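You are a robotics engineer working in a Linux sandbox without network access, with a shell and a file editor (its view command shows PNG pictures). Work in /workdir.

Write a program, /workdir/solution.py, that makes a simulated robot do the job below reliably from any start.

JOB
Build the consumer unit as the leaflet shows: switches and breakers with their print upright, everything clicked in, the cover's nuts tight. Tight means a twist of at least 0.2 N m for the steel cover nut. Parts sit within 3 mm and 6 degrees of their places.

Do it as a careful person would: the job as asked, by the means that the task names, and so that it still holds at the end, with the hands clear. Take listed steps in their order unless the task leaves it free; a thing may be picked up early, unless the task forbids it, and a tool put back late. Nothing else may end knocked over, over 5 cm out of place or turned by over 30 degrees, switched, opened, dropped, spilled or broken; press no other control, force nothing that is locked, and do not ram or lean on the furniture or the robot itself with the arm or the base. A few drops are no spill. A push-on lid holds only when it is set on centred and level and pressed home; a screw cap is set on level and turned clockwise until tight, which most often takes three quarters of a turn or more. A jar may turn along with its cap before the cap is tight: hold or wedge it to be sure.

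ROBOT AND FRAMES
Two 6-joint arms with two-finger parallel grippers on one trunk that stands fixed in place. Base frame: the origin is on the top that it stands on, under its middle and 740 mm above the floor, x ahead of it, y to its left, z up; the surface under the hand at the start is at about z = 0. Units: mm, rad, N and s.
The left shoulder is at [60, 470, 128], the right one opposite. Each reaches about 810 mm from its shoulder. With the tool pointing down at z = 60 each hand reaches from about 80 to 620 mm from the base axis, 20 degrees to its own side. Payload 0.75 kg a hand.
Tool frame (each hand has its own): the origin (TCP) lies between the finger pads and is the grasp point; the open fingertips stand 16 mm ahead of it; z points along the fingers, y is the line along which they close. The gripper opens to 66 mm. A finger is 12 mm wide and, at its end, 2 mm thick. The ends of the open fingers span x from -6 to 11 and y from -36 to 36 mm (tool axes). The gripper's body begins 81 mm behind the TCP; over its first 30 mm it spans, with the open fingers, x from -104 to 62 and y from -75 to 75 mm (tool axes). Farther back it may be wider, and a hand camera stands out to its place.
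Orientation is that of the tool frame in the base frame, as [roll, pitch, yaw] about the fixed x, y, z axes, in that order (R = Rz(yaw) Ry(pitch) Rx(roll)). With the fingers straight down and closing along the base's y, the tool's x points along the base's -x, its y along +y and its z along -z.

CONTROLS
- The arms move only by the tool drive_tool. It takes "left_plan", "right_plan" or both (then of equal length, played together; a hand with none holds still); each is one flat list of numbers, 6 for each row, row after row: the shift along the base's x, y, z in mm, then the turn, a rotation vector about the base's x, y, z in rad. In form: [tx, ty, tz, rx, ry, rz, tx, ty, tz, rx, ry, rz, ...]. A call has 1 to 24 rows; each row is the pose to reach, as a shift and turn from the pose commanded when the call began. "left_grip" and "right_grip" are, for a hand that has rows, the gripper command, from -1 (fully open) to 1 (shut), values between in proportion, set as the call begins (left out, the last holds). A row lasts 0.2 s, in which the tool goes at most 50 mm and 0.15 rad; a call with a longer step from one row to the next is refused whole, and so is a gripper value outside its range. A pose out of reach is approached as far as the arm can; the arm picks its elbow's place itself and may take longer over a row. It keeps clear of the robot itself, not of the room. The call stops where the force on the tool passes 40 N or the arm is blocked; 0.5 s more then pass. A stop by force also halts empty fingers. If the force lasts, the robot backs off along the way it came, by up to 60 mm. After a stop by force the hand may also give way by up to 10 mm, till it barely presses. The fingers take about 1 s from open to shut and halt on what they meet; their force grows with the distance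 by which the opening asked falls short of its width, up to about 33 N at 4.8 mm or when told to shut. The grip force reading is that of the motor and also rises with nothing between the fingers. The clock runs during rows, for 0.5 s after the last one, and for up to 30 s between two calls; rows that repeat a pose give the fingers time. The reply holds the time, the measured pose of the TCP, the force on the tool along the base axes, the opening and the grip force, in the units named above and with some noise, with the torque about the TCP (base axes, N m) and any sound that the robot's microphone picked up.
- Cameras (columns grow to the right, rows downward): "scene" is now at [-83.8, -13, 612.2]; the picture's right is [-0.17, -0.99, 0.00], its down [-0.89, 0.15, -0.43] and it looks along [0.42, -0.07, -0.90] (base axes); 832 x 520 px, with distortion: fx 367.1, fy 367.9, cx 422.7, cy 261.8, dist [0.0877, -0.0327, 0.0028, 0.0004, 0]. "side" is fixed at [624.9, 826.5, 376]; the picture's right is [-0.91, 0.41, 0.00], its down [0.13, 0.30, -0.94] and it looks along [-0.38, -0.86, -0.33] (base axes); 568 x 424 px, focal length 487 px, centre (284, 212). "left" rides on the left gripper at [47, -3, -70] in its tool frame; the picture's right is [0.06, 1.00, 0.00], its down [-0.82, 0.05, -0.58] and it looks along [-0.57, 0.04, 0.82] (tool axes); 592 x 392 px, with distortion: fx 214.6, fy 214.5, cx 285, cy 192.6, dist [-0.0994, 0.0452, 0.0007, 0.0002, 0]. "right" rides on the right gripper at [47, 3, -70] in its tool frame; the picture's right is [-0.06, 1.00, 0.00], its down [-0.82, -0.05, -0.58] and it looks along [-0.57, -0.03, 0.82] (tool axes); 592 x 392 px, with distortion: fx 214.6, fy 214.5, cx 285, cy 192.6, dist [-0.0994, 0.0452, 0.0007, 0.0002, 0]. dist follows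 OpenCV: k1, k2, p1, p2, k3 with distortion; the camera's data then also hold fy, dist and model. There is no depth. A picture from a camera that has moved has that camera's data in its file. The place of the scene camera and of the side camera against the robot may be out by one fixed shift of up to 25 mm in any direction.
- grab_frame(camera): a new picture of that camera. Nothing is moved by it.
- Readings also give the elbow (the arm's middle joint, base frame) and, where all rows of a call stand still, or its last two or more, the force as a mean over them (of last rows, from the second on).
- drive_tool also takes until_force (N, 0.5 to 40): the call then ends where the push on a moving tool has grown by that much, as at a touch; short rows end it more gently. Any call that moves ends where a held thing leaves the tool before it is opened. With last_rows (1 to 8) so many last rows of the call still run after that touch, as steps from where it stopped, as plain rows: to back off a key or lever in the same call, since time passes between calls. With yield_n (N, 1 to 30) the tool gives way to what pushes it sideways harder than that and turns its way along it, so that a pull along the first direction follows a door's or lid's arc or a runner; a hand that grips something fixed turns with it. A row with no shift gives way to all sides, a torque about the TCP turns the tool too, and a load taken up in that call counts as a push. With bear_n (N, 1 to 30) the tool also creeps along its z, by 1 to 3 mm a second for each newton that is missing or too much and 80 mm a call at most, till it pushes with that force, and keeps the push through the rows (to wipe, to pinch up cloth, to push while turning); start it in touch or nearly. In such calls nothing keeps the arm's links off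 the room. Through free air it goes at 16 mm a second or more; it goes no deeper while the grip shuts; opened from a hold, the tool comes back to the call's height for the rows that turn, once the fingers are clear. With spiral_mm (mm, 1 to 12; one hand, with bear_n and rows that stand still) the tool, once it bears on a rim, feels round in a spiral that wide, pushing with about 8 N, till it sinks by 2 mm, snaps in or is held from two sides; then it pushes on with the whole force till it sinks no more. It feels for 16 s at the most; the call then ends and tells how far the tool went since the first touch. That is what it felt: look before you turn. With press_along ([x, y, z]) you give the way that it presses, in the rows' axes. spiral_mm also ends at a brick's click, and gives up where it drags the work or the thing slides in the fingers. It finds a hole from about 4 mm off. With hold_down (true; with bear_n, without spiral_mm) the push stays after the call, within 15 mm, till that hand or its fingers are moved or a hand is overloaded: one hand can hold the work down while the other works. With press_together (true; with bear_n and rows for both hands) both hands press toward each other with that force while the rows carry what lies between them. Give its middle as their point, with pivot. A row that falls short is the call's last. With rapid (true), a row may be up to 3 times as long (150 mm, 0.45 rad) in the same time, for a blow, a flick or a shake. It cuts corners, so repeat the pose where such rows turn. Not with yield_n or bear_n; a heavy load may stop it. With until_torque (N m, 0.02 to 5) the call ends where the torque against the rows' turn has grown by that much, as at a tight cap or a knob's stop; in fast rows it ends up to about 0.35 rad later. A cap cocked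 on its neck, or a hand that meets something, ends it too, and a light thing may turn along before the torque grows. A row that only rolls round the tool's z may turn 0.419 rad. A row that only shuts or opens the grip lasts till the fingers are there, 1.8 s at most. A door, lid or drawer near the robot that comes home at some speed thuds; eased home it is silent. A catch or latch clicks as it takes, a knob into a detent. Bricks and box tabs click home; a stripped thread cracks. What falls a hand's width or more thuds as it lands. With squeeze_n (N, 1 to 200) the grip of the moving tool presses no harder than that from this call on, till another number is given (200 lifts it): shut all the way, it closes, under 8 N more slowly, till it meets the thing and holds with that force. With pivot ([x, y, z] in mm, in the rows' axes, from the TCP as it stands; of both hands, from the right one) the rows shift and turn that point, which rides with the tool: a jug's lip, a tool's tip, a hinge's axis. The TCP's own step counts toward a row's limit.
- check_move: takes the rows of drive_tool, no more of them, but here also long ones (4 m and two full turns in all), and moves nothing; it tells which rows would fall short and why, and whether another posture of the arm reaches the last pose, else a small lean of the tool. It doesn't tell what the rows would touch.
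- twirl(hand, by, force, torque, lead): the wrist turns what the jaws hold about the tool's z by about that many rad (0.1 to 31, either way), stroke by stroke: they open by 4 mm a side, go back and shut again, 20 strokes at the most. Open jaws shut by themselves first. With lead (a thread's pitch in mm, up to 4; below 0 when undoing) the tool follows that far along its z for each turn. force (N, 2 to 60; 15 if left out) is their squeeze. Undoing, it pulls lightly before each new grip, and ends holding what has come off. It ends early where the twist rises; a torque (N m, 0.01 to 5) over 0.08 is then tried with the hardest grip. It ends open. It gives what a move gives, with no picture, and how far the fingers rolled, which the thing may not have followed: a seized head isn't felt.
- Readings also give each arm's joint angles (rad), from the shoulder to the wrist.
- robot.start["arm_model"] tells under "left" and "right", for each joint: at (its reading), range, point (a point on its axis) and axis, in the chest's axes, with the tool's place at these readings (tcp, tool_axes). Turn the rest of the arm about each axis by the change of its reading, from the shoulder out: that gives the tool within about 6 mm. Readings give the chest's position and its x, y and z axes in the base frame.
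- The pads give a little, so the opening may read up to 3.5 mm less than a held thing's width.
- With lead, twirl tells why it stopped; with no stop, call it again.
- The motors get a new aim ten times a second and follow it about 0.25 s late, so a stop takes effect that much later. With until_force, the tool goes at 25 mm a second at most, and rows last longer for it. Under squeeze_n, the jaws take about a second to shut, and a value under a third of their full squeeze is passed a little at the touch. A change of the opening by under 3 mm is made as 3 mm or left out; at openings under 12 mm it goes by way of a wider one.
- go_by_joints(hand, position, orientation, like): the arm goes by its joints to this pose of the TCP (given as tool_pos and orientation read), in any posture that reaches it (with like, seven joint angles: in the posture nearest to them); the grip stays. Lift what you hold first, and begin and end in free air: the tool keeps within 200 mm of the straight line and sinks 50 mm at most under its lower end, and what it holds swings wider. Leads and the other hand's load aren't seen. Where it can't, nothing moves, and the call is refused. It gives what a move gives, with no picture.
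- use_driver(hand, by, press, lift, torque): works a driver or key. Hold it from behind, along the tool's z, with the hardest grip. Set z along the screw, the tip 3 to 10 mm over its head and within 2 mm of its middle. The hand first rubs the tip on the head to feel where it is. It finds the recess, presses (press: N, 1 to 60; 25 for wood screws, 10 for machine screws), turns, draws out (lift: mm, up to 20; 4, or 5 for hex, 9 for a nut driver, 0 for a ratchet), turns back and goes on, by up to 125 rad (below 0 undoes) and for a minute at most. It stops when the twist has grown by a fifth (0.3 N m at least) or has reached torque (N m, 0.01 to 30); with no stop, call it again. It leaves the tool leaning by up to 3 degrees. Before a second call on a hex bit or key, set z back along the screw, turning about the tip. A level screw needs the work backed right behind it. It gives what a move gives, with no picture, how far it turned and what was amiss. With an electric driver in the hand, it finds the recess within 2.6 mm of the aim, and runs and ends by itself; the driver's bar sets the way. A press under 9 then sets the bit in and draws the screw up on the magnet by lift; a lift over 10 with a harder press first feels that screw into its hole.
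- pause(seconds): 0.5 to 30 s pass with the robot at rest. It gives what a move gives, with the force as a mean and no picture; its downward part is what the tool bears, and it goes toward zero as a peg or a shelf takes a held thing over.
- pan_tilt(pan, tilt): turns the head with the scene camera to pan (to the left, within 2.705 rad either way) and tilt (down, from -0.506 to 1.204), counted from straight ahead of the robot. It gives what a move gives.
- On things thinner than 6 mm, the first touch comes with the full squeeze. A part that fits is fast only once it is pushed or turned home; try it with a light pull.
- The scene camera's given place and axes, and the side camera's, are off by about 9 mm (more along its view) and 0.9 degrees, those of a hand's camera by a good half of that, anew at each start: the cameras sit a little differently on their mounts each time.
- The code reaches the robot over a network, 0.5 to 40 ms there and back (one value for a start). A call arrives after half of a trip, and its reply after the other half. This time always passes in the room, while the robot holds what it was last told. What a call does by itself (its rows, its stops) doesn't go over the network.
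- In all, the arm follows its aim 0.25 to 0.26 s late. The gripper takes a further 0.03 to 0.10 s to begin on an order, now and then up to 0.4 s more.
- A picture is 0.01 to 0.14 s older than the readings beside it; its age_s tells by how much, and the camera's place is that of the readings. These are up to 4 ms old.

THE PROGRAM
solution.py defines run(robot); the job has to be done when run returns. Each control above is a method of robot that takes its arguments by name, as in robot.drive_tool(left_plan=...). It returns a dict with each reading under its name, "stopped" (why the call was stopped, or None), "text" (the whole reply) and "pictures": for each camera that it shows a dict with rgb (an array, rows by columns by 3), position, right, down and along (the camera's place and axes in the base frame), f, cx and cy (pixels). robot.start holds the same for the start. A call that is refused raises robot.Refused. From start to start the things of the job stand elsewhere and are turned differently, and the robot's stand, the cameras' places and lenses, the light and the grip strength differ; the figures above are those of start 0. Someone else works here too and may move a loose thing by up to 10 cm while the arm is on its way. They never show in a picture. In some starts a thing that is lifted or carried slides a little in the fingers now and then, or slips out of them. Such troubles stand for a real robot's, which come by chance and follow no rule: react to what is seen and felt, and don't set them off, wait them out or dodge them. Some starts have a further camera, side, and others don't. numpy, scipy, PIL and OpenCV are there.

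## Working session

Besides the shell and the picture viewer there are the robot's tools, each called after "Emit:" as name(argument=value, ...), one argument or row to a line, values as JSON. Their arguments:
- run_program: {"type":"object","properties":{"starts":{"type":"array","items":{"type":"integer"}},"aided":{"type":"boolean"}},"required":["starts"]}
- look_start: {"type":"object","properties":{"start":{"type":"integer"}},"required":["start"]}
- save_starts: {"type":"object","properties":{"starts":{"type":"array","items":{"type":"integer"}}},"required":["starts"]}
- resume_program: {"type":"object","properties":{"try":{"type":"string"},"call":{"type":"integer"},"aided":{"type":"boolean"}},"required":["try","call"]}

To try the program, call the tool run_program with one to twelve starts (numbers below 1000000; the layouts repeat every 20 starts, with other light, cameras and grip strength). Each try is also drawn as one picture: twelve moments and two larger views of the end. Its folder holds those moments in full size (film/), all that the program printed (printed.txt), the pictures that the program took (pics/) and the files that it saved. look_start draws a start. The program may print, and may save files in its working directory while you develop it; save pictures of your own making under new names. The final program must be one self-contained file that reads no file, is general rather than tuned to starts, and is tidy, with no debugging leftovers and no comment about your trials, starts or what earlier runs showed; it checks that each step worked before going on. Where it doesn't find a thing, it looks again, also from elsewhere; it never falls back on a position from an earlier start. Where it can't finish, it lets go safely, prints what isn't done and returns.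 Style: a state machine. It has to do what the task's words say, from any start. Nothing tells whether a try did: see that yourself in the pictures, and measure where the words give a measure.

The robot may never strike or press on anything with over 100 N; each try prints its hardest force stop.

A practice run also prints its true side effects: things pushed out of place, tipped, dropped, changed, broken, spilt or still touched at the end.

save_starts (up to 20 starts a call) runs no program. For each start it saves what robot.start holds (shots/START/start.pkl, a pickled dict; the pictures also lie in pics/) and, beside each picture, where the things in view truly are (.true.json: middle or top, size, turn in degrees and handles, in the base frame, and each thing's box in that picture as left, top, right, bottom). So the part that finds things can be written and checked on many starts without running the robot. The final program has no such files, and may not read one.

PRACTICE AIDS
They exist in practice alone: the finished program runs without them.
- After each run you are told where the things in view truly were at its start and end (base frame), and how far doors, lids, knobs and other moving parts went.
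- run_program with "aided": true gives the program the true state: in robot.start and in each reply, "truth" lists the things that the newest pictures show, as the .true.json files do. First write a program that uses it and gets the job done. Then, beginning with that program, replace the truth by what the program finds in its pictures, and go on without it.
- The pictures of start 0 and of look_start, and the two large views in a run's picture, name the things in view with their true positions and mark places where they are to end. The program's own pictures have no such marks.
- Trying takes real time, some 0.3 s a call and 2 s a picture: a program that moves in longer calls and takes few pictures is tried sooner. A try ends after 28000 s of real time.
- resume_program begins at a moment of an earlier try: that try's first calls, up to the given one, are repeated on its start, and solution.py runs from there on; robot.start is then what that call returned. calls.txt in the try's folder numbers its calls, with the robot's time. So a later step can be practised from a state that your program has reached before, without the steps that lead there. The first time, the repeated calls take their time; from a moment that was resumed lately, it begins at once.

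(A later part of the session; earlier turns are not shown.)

```bash
cd /workdir; cat src/c2_parts.py src/c3_kinds.py
```

```text
# ---------------------------------------------------------------- the parts, z up from their undersides

MAT_TOP = 9.0
FLOOR = 4.3
BAR_SEATS = {'orange': (15.7, -41.9, 62), 'green': (54.9, 55.9, 40), 'blue': (-54.9, 55.9, 40)}
HOLES = ((-108, -52), (108, -52))
STUDS = ((-122, 0), (122, 0))


def bench_solids():
    """The mat, and the leaflet that leans on its stand."""
    c, s = math.cos(radians(60)), math.sin(radians(60))
    sheet = [(122 + a * c + b * s, 3 + a * s - b * c) for a in (0, 300) for b in (0, 3)]
    return [box((-428, 428), (-204, 324), (-0.2, 0), 'mat'), box((-428, 428), (-204, 324), (-MAT_TOP, -0.2), 'wood'),
            slab((-210, 210), sheet, 'white')]


def base_solids():
    solids = [box((-140, 140), (-80, 80), (0, FLOOR), 'white'),
              box((-107.4, 107.4), (-16.75, 16.75), (FLOOR, 23.5), 'white'),
              box((-107.4, 107.4), (-16.75, 16.75), (23.5, 23.9), 'rail')]
    stop = ((99.6, 23.9), (107, 23.9), (107, 40), (102.6, 40), (99.6, 36.8))
    wall = ((0, FLOOR), (4, FLOOR), (4, 11.6), (1.8, 11.6), (0, 9.2))
    for s, stud, hole in zip(SIDES, STUDS, HOLES):
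        solids += [box((-140, 140), (s * 80, s * 76.8), (0, 15.3), 'white'),
                   box((s * 140, s * 136.8), (-80, 80), (0, 15.3), 'white'),
                   (np.array([(s * x, y, z) for x, z in stop for y in (-15, 15)]), 'grey'),
                   lathe(*stud, [(7.1, FLOOR), (7.1, 63.5)], 'white'),
                   lathe(*stud, [(2.95, 63.5), (2.95, 83.3), (1.8, 85)], 'steel', 12),
                   lathe(*hole, [(10.6, FLOOR), (10.6, FLOOR + 0.3)], 'black', 16),
                   *ring(*hole, [(10.4, FLOOR), (14.3, FLOOR), (14.3, 10.4), (10.4, 10.4)], 'white')]
    for colour, (x, y, half) in BAR_SEATS.items():
        solids.append(box((x - half, x + half), (y - 4.9, y + 4.9), (FLOOR, FLOOR + 0.3), colour))
        for s in SIDES:
            solids.append((np.array([(x + s * (half + 0.5 + a), y + b * 10.6, z) for a, z in wall for b in SIDES]), 'white'))
            solids += [slab((x + s * (half + 0.5), x + s * (half - 10.2)), [(y + b * (6.6 + a), z) for a, z in wall],
                            'white') for b in SIDES]
    return solids


def module_solids(colour, poles):
    """A breaker or switch with its print toward +y; with no colour, the blanking module."""
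    half, body = 9 * poles - 0.35, 'white' if colour else 'grey'
    foot = ((18, 5.7), (41, 5.7), (18, 2.3), (19.8, 0), (41, 0))
    solids = [box((-half, half), (-41, 41), (5.7, 44), body),
              box((0.4 - half, half - 0.4), (-22.4, 22.4), (44, 66.2), body),
              *(slab((-half, half), [(s * y, z) for y, z in foot], body) for s in SIDES)]
    if colour:
        solids += [box((0.5 - half, half - 0.5), (-20.8, 4.2), (66.2, 66.4), colour),
                   box((3.3 - half, half - 3.3), (-14.6, -7.1), (66.2, 74.1), colour)]
        for s, x in itertools.product(SIDES, 18 * np.arange(poles) - 9 * (poles - 1)):
            solids += [lathe(x, s * 32.1, [(4.1, 44), (4.1, 44.3)], 'steel', 10),
                       box((x - 3.7, x + 3.7), (s * 41, s * 41.2), (21.8, 30.7), 'black')]
    return solids


def bar_solids(colour):
    return [box((-40, 40), (-6, 6), (0, 15), colour), box((-36.3, 36.3), (-4.2, 4.2), (15, 24), 'brass'),
            *(lathe(9.2 * (i - 3.5), 0, [(2.5, 24), (2.5, 25.3)], 'steel', 8) for i in range(8))]


def busbar_solids():
    return [box((-62, 62), (-6, 6), (0, 13), 'orange'),
            *(box((x - 2.7, x + 2.7), (-3.6, 3.6), (13, 14), 'copper') for x in range(-54, 55, 18))]


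def grommet_solids():
    return [lathe(0, 0, [(8.5, 0), (10, 1.5), (10, 6)], 'black'), lathe(0, 0, [(14, 6), (14, 17)], 'black', 24),
            lathe(0, 0, [(10.3, 17), (7.1, 21)], 'black')]


def nut_solids():
    return [lathe(0, 0, [(13.1, 0), (13.1, 11)], 'steel', 24), lathe(0, 0, [(3.4, -0.1), (3.4, 11.1)], 'black', 10)]


def cover_solids():
    handle = ((30, 3, 54), (27, 6, 54), (30, 3, 65), (27, 6, 65), (27, 3, 68), (27, 3, 51))
    solids = []
    for s, stud in zip(SIDES, STUDS):
        solids += [box((-140, 140), (s * 23.8, s * 80), (49, 51), 'white'),
                   box((s * 100.3, s * 140), (-23.8, 23.8), (49, 51), 'white'),
                   box((-140, 140), (s * 77, s * 80), (0, 49), 'white'),
                   box((s * 137, s * 140), (-77, 77), (0, 49), 'white'),
                   (np.array([(a * x, s * 52 + b * y, z) for a in SIDES for b in SIDES for x, y, z in handle]), 'grey'),
                   lathe(*stud, [(3.75, 51), (3.75, 51.1)], 'black', 12)]
    return solids


X, Y, Z = np.eye(3)
Grip = collections.namedtuple('Grip', 'tool width seating')


def grips(point, closing, outward, leans, width, seats=False, rise=0, sink=0, tip=TIP):
    """Grips with the fingertips at a point, the hand leaning about the line that it closes along.

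    A leaning hand holds the part farther out by up to rise, and reaches past the point by up to sink.
    """
    found = []
    for lean, flip in itertools.product(leans, SIDES):
        z, y = -rot(closing * radians(lean)) @ outward, flip * closing
        R = np.column_stack([np.cross(y, z), y, z])
        at = point + (outward * rise + z * sink) * abs(math.sin(radians(lean)))
        found.append(Grip(pose(R, at - R @ tip), width, (lean / 30) ** 2 if seats and abs(lean) <= 45 else np.inf))
    return found


def module_grips(poles):
    """Across the nose, which seats it; across its height and across its width, to move it."""
    found = grips((0, 0, 50.5), Y, Z, range(-90, 91, 15), 44.8, True, 7)
    for x, y in itertools.product(SIDES, SIDES):
        found += grips((0, 31 * y, 22), Z, x * X, (-30, 0, 30), 44)
    for lean in range(0, 360, 45):
        outward = rot_x(radians(lean)) @ Z
        found += grips(np.array([0, 0, 28]) + 11 * outward, X, outward, [0], 18 * poles - 0.7)
    return found


def bar_grips(height, hold):
    """Across the middle, which seats it; across one end, to hand it over."""
    return grips((0, 0, hold), Y, Z, range(-45, 46, 15), 12, True, 1.5) \
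        + grips((29, 0, 7), Y, Z, range(30, 181, 30), 12) + grips((-29, 0, 7), Y, Z, range(-180, -29, 30), 12) \
        + [grip for s in SIDES
           for grip in grips((28 * s, 0, height / 2), Z, X * s, (-90, -75, -60, -45, 45, 60, 75, 90), height)]


class Kind:
    """What the parts of one sort share: their shape, how they lie, and how they are held.

    ups and rare_ups are the directions that point up as they lie. same lists the turns that leave
    them the same. entry is the height over the seat at which they first meet what guides them in.
    """

    def __init__(self, name, shape, ups, rare_ups=(), halves=(), round_=False, grips=(), entry=0, proud=1):
        self.name, self.shape, self.round, self.grips = name, shape, round_, grips
        self.entry, self.proud = entry, proud
        self.tolerance = sizes((0.7, 0.7, 1.5), (1.2, 1.2, 180 if round_ else 42 / shape.high[:2].max()))
        self.halves = [np.eye(3)] + [rot(axis * pi) for axis in halves]
        self.same = np.array([pose(R, shape.middle - R @ shape.middle) for half in self.halves
                              for R in turns(np.arange(24 if round_ else 1) * pi / 12, 2) @ half])
        self.blocks = blocks_of(shape.solids)
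        self.beads = thinned(shape.edge[shape.sharp], 2 + shape.radius / 12)
        stances = []
        for i, up in enumerate([*ups, *rare_ups]):
            rest = rot_between(up, UP) if up[2] >= 0 else rot_x(pi)
            period = next(n for n in (1, 15, 30) if self.turn_between(rot_z(n * pi / 15) @ rest, rest) < 0.01)
            stances += [(rot_z(n * pi / 15) @ rest, i >= len(ups)) for n in range(period)]
        self.stances, self.rare = map(np.array, zip(*stances))
        self.heights = self.stances[:, 2] @ shape.middle - (self.stances[:, 2] @ shape.hull.T).min(1)

    def turn_between(self, A, B):
        """The least turn that makes two orientations look the same."""
        if self.round:
            return min(math.acos(np.clip(A[:, 2] @ B @ half[:, 2], -1, 1)) for half in self.halves)
        return min(math.acos(np.clip((np.sum(A * (B @ half)) - 1) / 2, -1, 1)) for half in self.halves)

    def resting(self, R, middle, ground):
        """The pose with this orientation that has its middle over a point and touches the ground."""
        return pose(R, (*(middle[:2] - (R @ self.shape.middle)[:2]), ground - (self.shape.hull @ R[2]).min()))


def module(name, colour, poles):
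    lying = [X, -X]
    return Kind(name, Shape(module_solids(colour, poles), 1.0), [Z] + lying * (poles - 1),
                lying * (2 - poles) + [Y, -Y], grips=module_grips(poles), entry=5)


def terminal_bar(name, colour):
    return Kind(name, Shape(bar_solids(colour), 0.8), [Z, Y], [-Z], [Z], grips=bar_grips(25, 9), entry=7.3)


BENCH = Kind('bench', Shape(bench_solids(), 3.0), [Z])
BASE = Kind('base', Shape(base_solids(), lines=[((x, -16, 23.9), (x, 16, 23.9)) for x in range(-81, 82, 18)]), [Z])
COVER = Kind('cover', Shape(cover_solids(), 1.5), [Z], halves=[Z], entry=29,
             grips=grips((0, -52, 56), Y, Z, range(-45, 46, 15), 12, True, 4))
GROMMET = Kind('grommet', Shape(grommet_solids(), 0.6), [Z, X], [-Z, unit(X + Z)], round_=True, entry=6,
               grips=grips((0, 0, 11), Y, Z, range(0, 181, 15), 28, True, 1.5, 2.5))
NUT = Kind('nut', Shape(nut_solids(), 0.6), [Z], [X], [X], True, entry=18.7,
           grips=grips((0, 0, 5), Y, Z, [0], 26.2, True, tip=TIP * Z)
           + grips((0, 0, 5.5), Y, Z, range(15, 91, 15), 26.2, False, 1.5, 2))
BUSBAR = Kind('busbar', Shape(busbar_solids(), 0.8), [Z], [Y, -Z], [Z], grips=bar_grips(14, 6), entry=7.3)
EARTH_BAR, NEUTRAL_BAR = terminal_bar('earth bar', 'green'), terminal_bar('neutral bar', 'blue')
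MAIN_SWITCH, TRIP_SWITCH = module('main switch', 'red', 2), module('trip switch', 'black', 2)
YELLOW, BLUE, GREEN = (module(f'{colour} breaker', colour, 1) for colour in ('yellow', 'blue', 'green'))
BLANK = Kind('blanking module', Shape(module_solids(None, 1), 1.0), [Z, X], [Y, -Z], [Z],
             grips=module_grips(1), entry=21)
BARS = (BUSBAR, EARTH_BAR, NEUTRAL_BAR)
MODULES = (MAIN_SWITCH, TRIP_SWITCH, YELLOW, BLUE, GREEN, BLANK)
# Kinds that are searched for together, and those that differ by the colour of their levers alone.
FAMILIES = ((BASE,), (COVER,), MODULES, (BUSBAR,), (EARTH_BAR,), (NEUTRAL_BAR,), (GROMMET, NUT))
TWINS = {kind: twins for twins in (MODULES[:2], MODULES[2:5]) for kind in twins}

# The leaflet's steps: a kind of part, and its seat in the base.
STEPS = [(kind, pose(None, seat)) for kind, seat in (
    *((GROMMET, (*hole, FLOOR + 0.1)) for hole in HOLES),
    *((kind, (*seat[:2], FLOOR)) for kind, seat in zip(BARS, BAR_SEATS.values())),
    *((kind, (x, 0, 19)) for kind, x in ((MAIN_SWITCH, -81), (TRIP_SWITCH, -45), (YELLOW, -18), (YELLOW, 0), (BLUE, 18),
                                         (BLUE, 36), (GREEN, 54), (GREEN, 72), (BLANK, 90))),
    (COVER, (0, 0, 15.3)),
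    *((NUT, (*stud, 66.3)) for stud in STUDS))]
```

```bash
cd /workdir; cat src/d_vision.py src/e_belief.py
```

```text
# ---------------------------------------------------------------- fitting models to pictures

def camera_pose(shot):
    axes = np.column_stack([shot['right'], shot['down'], shot['along']])
    return pose(Rotation.from_matrix(axes).as_matrix(), shot['position'])


class Picture:
    """A picture freed of its lens distortion and colour cast."""

    lens_maps = {}

    def __init__(self, shot, gains=(1, 1, 1)):
        self.height, self.width = shot['rgb'].shape[:2]
        self.f, self.centre = float(shot['f']), np.float32([shot['cx'], shot['cy']])
        lens = (self.f, shot.get('fy', self.f), *self.centre, *shot.get('dist', [0] * 5))
        if lens not in self.lens_maps:
            f, fy, cx, cy = lens[:4]
            u, v = cv2.initUndistortRectifyMap(
                np.array([[f, 0, cx], [0, fy, cy], [0, 0, 1]]), np.array(lens[4:], float), None,
                np.array([[f, 0, cx], [0, f, cy], [0, 0, 1]]), (self.width, self.height), cv2.CV_32FC1)
            valid = (u > 2) & (v > 2) & (u < self.width - 3) & (v < self.height - 3)
            self.lens_maps[lens] = u, v, np.pad(valid[3:-3, 3:-3], 3)
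        u, v, self.valid = self.lens_maps[lens]
        flat = cv2.remap(shot['rgb'].astype(np.float32), u, v, cv2.INTER_CUBIC, borderMode=cv2.BORDER_REPLICATE)
        self.rgb = np.maximum(cv2.GaussianBlur(flat, (0, 0), 0.6), 0) * np.float32(gains)
        self.maps = {}

    def covered(self, solids, margin):
        """The pixels that convex solids, given by their corners in the camera's frame, cover."""
        mask = np.zeros(self.valid.shape, np.uint8)
        for corners in solids:
            ahead, behind = corners[corners[:, 2] >= 5], corners[corners[:, 2] < 5]
            if len(ahead):
                cuts = ahead[:, None] + (behind - ahead[:, None]) * (5 - ahead[:, None, 2:]) / (behind - ahead[:, None])[..., 2:]
                pixels = np.round(self.project(np.vstack([ahead, *cuts])) * 4).astype(np.int32)
                cv2.fillConvexPoly(mask, cv2.convexHull(pixels), 1, cv2.LINE_8, 2)
        return cv2.dilate(mask, np.ones((2 * margin + 1,) * 2, np.uint8)).astype(bool)

    def blank_out(self, mask):
        self.valid = self.valid & ~mask

    def index(self, u, v):
        """Where pixels lie in the flattened picture; those outside it fall on its border."""
        return np.clip(v + 0.5, 0, self.height - 1).astype(np.int32) * self.width \
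            + np.clip(u + 0.5, 0, self.width - 1).astype(np.int32)

    def usable(self, pixels):
        return self.valid.take(self.index(pixels[..., 0], pixels[..., 1]))

    def suits(self, materials):
        """How well each pixel suits each material: a row a material, filled for those named."""
        if 'tint' not in self.maps:
            self.maps['tint'] = tints(self.rgb.reshape(-1, 3))
            self.maps['suits'] = np.zeros((len(LOOKS) + 1, self.width * self.height), np.float16)
        for material in set(np.unique(materials)) - {NOTHING} - set(self.maps):
            self.maps['suits'][material], self.maps[material] = likeness(self.maps['tint'], material), True
        return self.maps['suits']

    def evidence(self, material):
        """How much each pixel speaks for a material."""
        if ('evidence', material) not in self.maps:
            self.maps['evidence', material] = evidence(tints(self.rgb.reshape(-1, 3)), material).astype(np.float16)
        return self.maps['evidence', material]

    def edges(self, scale):
        """Edge strength by doubled direction, smeared over about that many pixels."""
        if 'tensor' not in self.maps:
            du, dv = (cv2.Sobel(self.rgb, -1, *d, scale=1 / 8) for d in ((1, 0), (0, 1)))
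            uu, vv, uv = (du * du).sum(2), (dv * dv).sum(2), (du * dv).sum(2)
            self.maps['tensor'] = np.dstack([uu - vv, 2 * uv]) / (uu + vv + 9 ** 2)[..., None]
        if ('edges', scale) not in self.maps:
            smeared = cv2.GaussianBlur(self.maps['tensor'] * self.valid[..., None], (0, 0), scale * 0.7)
            smeared *= 1 + 0.4 * scale
            self.maps['edges', scale] = (smeared / np.maximum(1, norm(smeared, axis=2))[..., None]).reshape(-1, 2).T.copy()
        return self.maps['edges', scale]

    def pixel(self, x, y, z):
        scale = self.f / np.maximum(z, 1e-3)
        return x * scale + self.centre[0], y * scale + self.centre[1]

    def project(self, points):
        return np.stack(self.pixel(*np.moveaxis(points, -1, 0)), -1)

    def rays(self, pixels):
        flat = (np.asarray(pixels, float) - self.centre) / self.f
        return unit(np.concatenate([flat, np.ones_like(flat[..., :1])], -1))

    def shows(self, points):
        return (points[..., 2] > 15) & self.usable(self.project(points))

    def colours(self, pixels):
        pixels = np.asarray(pixels, np.float32)
        if not len(pixels):
            return np.zeros((*pixels.shape[:-1], 3))
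        grid = pixels.reshape(len(pixels), -1, 2)
        found = cv2.remap(self.rgb, grid, None, cv2.INTER_LINEAR, borderMode=cv2.BORDER_REPLICATE)
        return found.reshape(*pixels.shape[:-1], 3)


def tints(rgb):
    logs = np.log(rgb + 15)
    return logs[..., 0] - logs[..., 1], logs[..., 2] - logs[..., 1], np.maximum(
        np.maximum(rgb[..., 0], rgb[..., 1]), rgb[..., 2])


def likeness(tint, material):
    """How well colours suit a material, from 0 to 1."""
    red, blue, bright = tint
    want_red, want_blue, stray, dimmest, brightest, _ = np.moveaxis(LOOKS[material], -1, 0)
    off = ((red - want_red) ** 2 + (blue - want_blue) ** 2) / (2.2 * stray) ** 2
    off = off + (np.maximum(np.maximum(dimmest - bright, bright - brightest), 0) / 20) ** 2
    return 1 / (1 + off ** 2)


def allowance(tint, material):
    """Like likeness, but it allows for glare and shade, which fade a colour, and for light thrown back by the ground."""
    red, blue, bright = tint
    want_red, want_blue, stray, dimmest, brightest, _ = np.moveaxis(LOOKS[material], -1, 0)
    faintest = np.clip(np.minimum((245 - bright) / 90, bright / 80), 0, 1)
    strength = np.clip((red * want_red + blue * want_blue) / (want_red ** 2 + want_blue ** 2 + 1e-6), faintest, 1)
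    off = ((red - strength * want_red) ** 2 + (blue - strength * want_blue) ** 2) / (2.2 * stray + 0.1) ** 2
    off = off + (np.maximum(np.maximum(0.5 * dimmest - bright, bright - 1.4 * brightest), 0) / 20) ** 2
    return np.maximum(likeness(tint, material), 0.65 / (1 + off ** 2))


def evidence(tint, material):
    """How much colours speak for a material and against the bare ground; below zero if they don't."""
    own, bare = likeness(tint, material), np.maximum(likeness(tint, MATERIAL['mat']), likeness(tint, MATERIAL['wood']))
    return LOOKS[material, 5] * own * (1 - bare) - (1 - own) * (0.7 + bare)


class Outline:
    """The points of a shape's edges that a camera should see, and what lies on either side."""

    def __init__(self, picture, shape, T, others, spacing=3.0, most=450):
        eye = -T[:3, :3].T @ T[:3, 3]
        sight = eye - shape.edge
        left, right = (shape.left * sight).sum(1) > 0, (shape.right * sight).sum(1) > 0
        which = np.flatnonzero((left != right) | (left & shape.sharp))
        points = apply(T, shape.edge[which])
        step = picture.project(points + shape.run[which] @ T[:3, :3].T) - picture.project(points)
        share = norm(step, axis=1) * picture.shows(points) / spacing
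        chance = np.zeros(len(sight))
        chance[which] = np.minimum(1, share * min(1, 2.5 * most / (np.minimum(share, 1).sum() + 1)))
        keep = shape.edge_lot[which] < chance[which]
        which, points = which[keep], points[keep]
        normal = unit(step[keep])[:, ::-1] * (1, -1)
        placed = [(shape, T), *others]
        keep = cast(placed, unit(points))[0] > norm(points, axis=1) - 0.4
        which, points, normal = which[keep], points[keep], normal[keep]
        pixels = picture.project(points)
        depth, paint, facing = cast(placed, picture.rays(np.vstack([pixels + a * normal for a in (-0.7, 0.7, -2.3, 2.3)])))
        depth, facing = np.minimum(depth, 1e4).reshape(4, -1)[:2], facing.reshape(4, -1, 3)
        paint, farther = paint.reshape(2, 2, -1)
        distance = norm(points, axis=1)
        broken = (depth.max(0) > distance + 2 + 5 * distance / picture.f) | ((facing[0] * facing[1]).sum(1) < 0.85)
        keep = ((paint[0] != paint[1]) | broken | shape.drawn[which]) \
            & (depth.min(0) > distance - 2 - 5 * distance / picture.f)
        self.which, self.points = which[keep], shape.edge[which[keep]]
        self.pixels, self.normal, self.paint = pixels[keep], normal[keep], farther[:, keep]
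        self.length = norm(np.cross(shape.run[self.which], unit(sight[self.which])), axis=1) / chance[self.which]
        self.drawn = shape.drawn[self.which]
        self.weight = (np.where((paint[0] != paint[1]) | shape.drawn[which], 1.0, 0.3)
                       * np.where((paint == farther).all(0), 1.0, 0.35))[keep]

    def __len__(self):
        return len(self.points)

    def profile(self, picture, reach):
        """How much it looks like the expected edge at each whole step across it, and the gradient."""
        steps = np.arange(-reach - 3, reach + 4)
        across = self.pixels[:, None] + steps[:, None] * self.normal[:, None]
        aside = self.normal[:, None, ::-1] * (1, -1)
        colours = (picture.colours(across - aside) + picture.colours(across) + picture.colours(across + aside)) / 3
        gradient = norm(colours[:, 4:-2] - colours[:, 2:-4], axis=2) / 2
        darker = ((colours[:, 5:-1] + colours[:, 1:-5]) / 2 - colours[:, 3:-3]).mean(2)
        gradient[self.drawn] = np.maximum(darker[self.drawn], 0)
        tint = tints(colours)
        suits = []
        for side, part in ((0, np.s_[:, 1:-5]), (1, np.s_[:, 5:-1])):
            own, other, seen = self.paint[side][:, None], self.paint[1 - side][:, None], [t[part] for t in tint]
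            suits.append(0.2 + 0.8 * np.where(own == NOTHING, 1 - 0.6 * likeness(seen, other), allowance(seen, own)))
        return gradient ** 2 / (gradient ** 2 + 7 ** 2) * suits[0] * suits[1] * picture.usable(across[:, 3:-3]), gradient

    def candidates(self, picture, reach, count=3):
        """The likeliest places of each edge point across the edge, and their scores."""
        score, gradient = self.profile(picture, reach + 1)
        before, here, after = gradient[:, :-2], gradient[:, 1:-1], gradient[:, 2:]
        score = np.where((here >= before) & (here > after), score[:, 1:-1], 0)
        offset = np.arange(-reach, reach + 1) + np.clip(
            (after - before) / (2 * np.maximum(2 * here - before - after, 1e-3)), -0.5, 0.5)
        best = np.argsort(-score, axis=1)[:, :count]
        return np.take_along_axis(offset, best, 1), np.take_along_axis(score, best, 1)

    def slopes(self, picture, T):
        """The points' offsets across their edges at the pose T, and how these change as T is nudged."""
        arm = self.points @ T[:3, :3].T
        points = arm + T[:3, 3]
        flat = points[:, :2] / points[:, 2:]
        by_shift = np.column_stack([self.normal, -(self.normal * flat).sum(1)]) * (picture.f / points[:, 2:])
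        offset = ((flat * picture.f + picture.centre - self.pixels) * self.normal).sum(1)
        return offset, np.hstack([by_shift, np.cross(arm, by_shift)])


def search(picture, shape, guess, covariance, others, seed):
    """The pose, among those that the covariance allows, whose outline lies best on the picture's edges."""
    outline = Outline(picture, shape, guess, others, 4.0, 70)
    if len(outline) < 8:
        return guess
    slopes = outline.slopes(picture, guess)[1]
    doubt = math.sqrt(np.median(((slopes @ covariance) * slopes).sum(1)))
    if doubt < 1.2:
        return guess
    draw, root = np.random.default_rng(seed), np.linalg.cholesky(covariance)
    arm, (nu, nv) = outline.points @ guess[:3, :3].T, np.float32(outline.normal.T)
    by_step = np.concatenate([np.eye(3)[:, None] + 0 * arm, np.cross(np.eye(3)[:, None], arm)]).transpose(2, 0, 1)
    points, by_step = np.float32(arm + guess[:3, 3]).T[:, None], np.float32(root.T @ by_step)
    suits, paint = picture.suits(outline.paint), outline.paint
    layer = np.int32(np.where(paint == NOTHING, paint[::-1], paint) * suits.shape[1])
    floor, gain = np.float32(np.where(paint == NOTHING, 1, 0.3)), np.float32(np.where(paint == NOTHING, -0.42, 0.7))
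    worth = outline.weight * ~outline.drawn
    worth *= rarity(slopes, worth, np.linalg.inv(covariance))
    best, jitter = np.zeros((1, 6)), 1.2
    for scale in [s for s in (12, 8, 5, 3, 2) if s < doubt * 0.7] + [1.5, 1.5]:
        tries = np.vstack([best, np.repeat(best, 600 // len(best), 0) + draw.normal(size=(600, 6)) * jitter])
        u, v = picture.pixel(*(points + np.float32(tries) @ by_step))
        at, (along, aslant) = picture.index(u, v), picture.edges(scale)
        score = np.maximum(along.take(at) * (nu * nu - nv * nv) + aslant.take(at) * (2 * nu * nv), 0)
        for side, way in enumerate(SIDES):
            aside = way * (1 + 0.6 * scale)
            score *= floor[side] + gain[side] * suits.take(layer[side] + picture.index(u + aside * nu, v + aside * nv))
        score = np.where(picture.valid.take(at), score, 0.1) @ worth / worth.sum()
        best = tries[np.argsort(0.002 * (tries ** 2).sum(1) - score)[:30]]
        jitter = min(jitter * 0.55, 0.8 * scale / doubt)
    return nudged(guess, root @ best[0])


class Fit:
    """A shape's pose in a camera's frame, refined from a guess with the given covariance."""

    def __init__(self, picture, shape, guess, covariance, others=(), seed=0):
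        self.shape, self.pose = shape, search(picture, shape, guess, covariance, others, seed)
        self.prior, self.searched = np.linalg.inv(covariance), self.pose is not guess
        for reach in (9, 3):
            outline = self.outline = Outline(picture, shape, self.pose, others, most=450 if reach < 5 else 250)
            if len(outline) < 8:
                self.information, self.pull, self.hits = np.zeros((6, 6)), np.zeros(6), np.zeros(len(outline))
                self.match = self.support = 0.0
                return
            self.places, self.scores = outline.candidates(picture, reach)
            self.slopes, self.back = outline.slopes(picture, self.pose)[1], difference(guess, self.pose)
            self.trust = outline.weight * min(1.0, 60 / outline.weight.sum()) / 0.5 ** 2
            self.worth = outline.weight * rarity(self.slopes, self.trust, self.prior)
            step = self.settle(np.zeros(6), (3, 2, 1.4, 1) if reach > 4 else (1.6, 1.2, 0.9, 0.8))
            while reach > 4:
                best = max([step] + [self.settle(leap, (1.4, 1)) for leap in self.leaps(step)], key=self.merit)
                if self.merit(best) < self.merit(step) + 0.004:
                    break
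                step = best
            self.information, pull = self.equations(step, 0.8)
            self.pose, self.pull = nudged(self.pose, step), pull - self.information @ step
            self.hits = self.hitting(step)
            self.support, self.match = float(self.hits @ outline.weight), self.hits @ self.worth / self.worth.sum()

    def hitting(self, steps):
        miss = self.places - (steps @ self.slopes.T)[..., None]
        return np.minimum(1, (self.scores / (1 + miss ** 2 / 4) ** 2).max(-1) / 0.35)

    def merit(self, steps):
        off = steps - self.back
        return self.hitting(steps) @ self.worth / self.worth.sum() - 0.002 * ((off @ self.prior) * off).sum(-1)

    def equations(self, step, width):
        belief = self.scores * np.exp(-0.5 * ((self.places - (self.slopes @ step)[:, None]) / width) ** 2)
        weight = belief / (belief.sum(1, keepdims=True) + 0.08) * self.trust[:, None]
        return self.slopes.T @ (self.slopes * weight.sum(1)[:, None]), self.slopes.T @ (weight * self.places).sum(1)

    def settle(self, step, widths):
        for width in widths:
            information, pull = self.equations(step, width)
            step = np.linalg.solve(information + self.prior, pull + self.prior @ self.back)
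        return step

    def leaps(self, step):
        """The best few steps that put a stray point on an edge and disturb the others least."""
        miss = self.places - (self.slopes @ step)[:, None]
        point, place = np.nonzero((self.scores > 0.15) & (self.hitting(step) < 0.5)[:, None])
        ways = self.slopes[point] @ np.linalg.inv(self.equations(step, 1)[0] + self.prior)
        give = (ways * self.slopes[point]).sum(1)
        leaps = (step + ways * (miss[point, place] / give)[:, None])[np.argsort(miss[point, place] ** 2 / give)[:80]]
        return leaps[np.argsort(-self.merit(leaps))[:3]]


def rarity(slopes, weight, prior):
    """How much each edge point tells that the others don't, about 1 on average."""
    leverage = ((slopes @ np.linalg.inv(slopes.T @ (slopes * weight[:, None]) + prior)) * slopes).sum(1)
    return np.clip((leverage / leverage.mean()) ** 0.7, 0.4, 3)


class Surface:
    """Points of a shape's faces that a camera should see, each with the area that it stands for."""

    def __init__(self, picture, shape, T, others, lowest=-np.inf):
        facing = (shape.face_normal * unit(-T[:3, :3].T @ T[:3, 3] - shape.face)).sum(1)
        every = np.flatnonzero((facing > 0.1) & (shape.face[:, 2] > lowest))
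        which = every[:250]
        paint, points = shape.face_paint[which], apply(T, shape.face[which])
        area = facing[which] * shape.face_area * np.bincount(shape.face_paint[every])[paint] / np.bincount(paint)[paint]
        own = cast([(shape, T)], unit(points))[0] > norm(points, axis=1) - 0.4
        keep = own & picture.shows(points) & (cast(others, unit(points))[0] > norm(points, axis=1) - 0.4)
        self.paint, self.area = paint[keep], area[keep]
        self.share = self.area.sum() / (area[own].sum() + 1e-9)
        self.colours = picture.colours(picture.project(points))[keep]
        self.match = allowance(tints(self.colours), self.paint) @ self.area / (self.area.sum() + 1e-9)
        self.evidence = evidence(tints(self.colours), self.paint) @ self.area


def find_fingers(picture, opening, guess):
    """The tool's pose in its own camera's frame, from where the fingers show."""
    first = Fit(picture, fingers(opening), guess, spread((5, 5, 9), 0.5))
    return Fit(picture, fingers(opening), pose(guess[:3, :3], first.pose[:3, 3]), spread(1, 0.5))


# ---------------------------------------------------------------- what is believed about the poses

class Belief:
    """A Kalman filter over the errors of everything that is only estimated."""

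    def __init__(self):
        self.covariance, self.owners = np.zeros((0, 0)), []

    def enrol(self, owner, size):
        owner.belief, owner.slots = self, slice(len(self.covariance), len(self.covariance) + size)
        self.covariance = np.pad(self.covariance, (0, size))
        self.owners.append(owner)

    def fade(self, owner, kept, added):
        """Keeps a share of an owner's error and adds a new one with the given covariance."""
        self.covariance[owner.slots] *= kept
        self.covariance[:, owner.slots] *= kept
        self.covariance[owner.slots, owner.slots] += added

    def update(self, slopes, information, pull):
        across = self.covariance @ slopes.T
        gain = across @ np.linalg.inv(np.eye(len(slopes)) + information @ slopes @ across)
        self.covariance -= gain @ information @ across.T
        self.covariance = (self.covariance + self.covariance.T) / 2
        step = gain @ pull
        for owner in self.owners:
            owner.correct(step[owner.slots])


def lever(arm, R=np.eye(3)):
    """Carries a shift and turn, given in the axes R, over to a point at the end of an arm."""
    return np.block([[R, -skew(arm) @ R], [np.zeros((3, 3)), R]])


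class Frame:
    """Something with an estimated pose against its parent, or against the robot's base."""

    def __init__(self, belief, local, doubt, parent=None):
        belief.enrol(self, 6)
        self.put(local, doubt, parent)

    def put(self, local, doubt, parent=None):
        self.local, self.parent = local, parent
        self.belief.fade(self, 0, doubt)

    def loosen(self, doubt):
        self.belief.fade(self, 1, doubt)

    def correct(self, step):
        self.local = nudged(self.local, step)

    @property
    def pose(self):
        return self.parent.pose @ self.local if self.parent else self.local

    def slopes(self, point):
        """How a point that rides on this frame shifts and turns with each of the belief's errors."""
        slopes = self.parent.slopes(point) if self.parent else np.zeros((6, len(self.belief.covariance)))
        slopes[:, self.slots] += lever(point - self.pose[:3, 3], self.parent.pose[:3, :3] if self.parent else np.eye(3))
        return slopes


class Linkage:
    """An arm whose joints truly stand off their readings, by a fixed amount and with their load."""

    def __init__(self, belief, side):
        belief.enrol(self, 12)
        belief.fade(self, 0, np.diag(np.array([12, 8, 12, 45, 30, 40, 0, 1, 2, 15, 15, 0]) / 1000) ** 2)
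        self.side, self.errors = side, np.zeros(12)
        self.read(LOWEST)

    def read(self, q):
        self.q, self.loads = q, Posture(self.side, q).loads()
        self.correct(0)

    def correct(self, step):
        self.errors += step
        self.posture = Posture(self.side, self.q + self.offsets(self.loads))
        self.pose = self.posture.tool

    def offsets(self, loads):
        return self.errors[:6] + self.errors[6:] * loads

    def slopes(self, point):
        slopes, jacobian = np.zeros((6, len(self.belief.covariance))), self.posture.jacobian(point)
        slopes[:, self.slots] = np.hstack([jacobian, jacobian * self.loads])
        return slopes


class Thing(Frame):
    """A part: loose, held by a hand's tool, or seated in the base."""

    def __init__(self, belief, kind, local, doubt):
        super().__init__(belief, local, doubt)
        self.kind, self.inspected = kind, False

    @property
    def middle(self):
        return apply(self.pose, self.kind.shape.middle)
```

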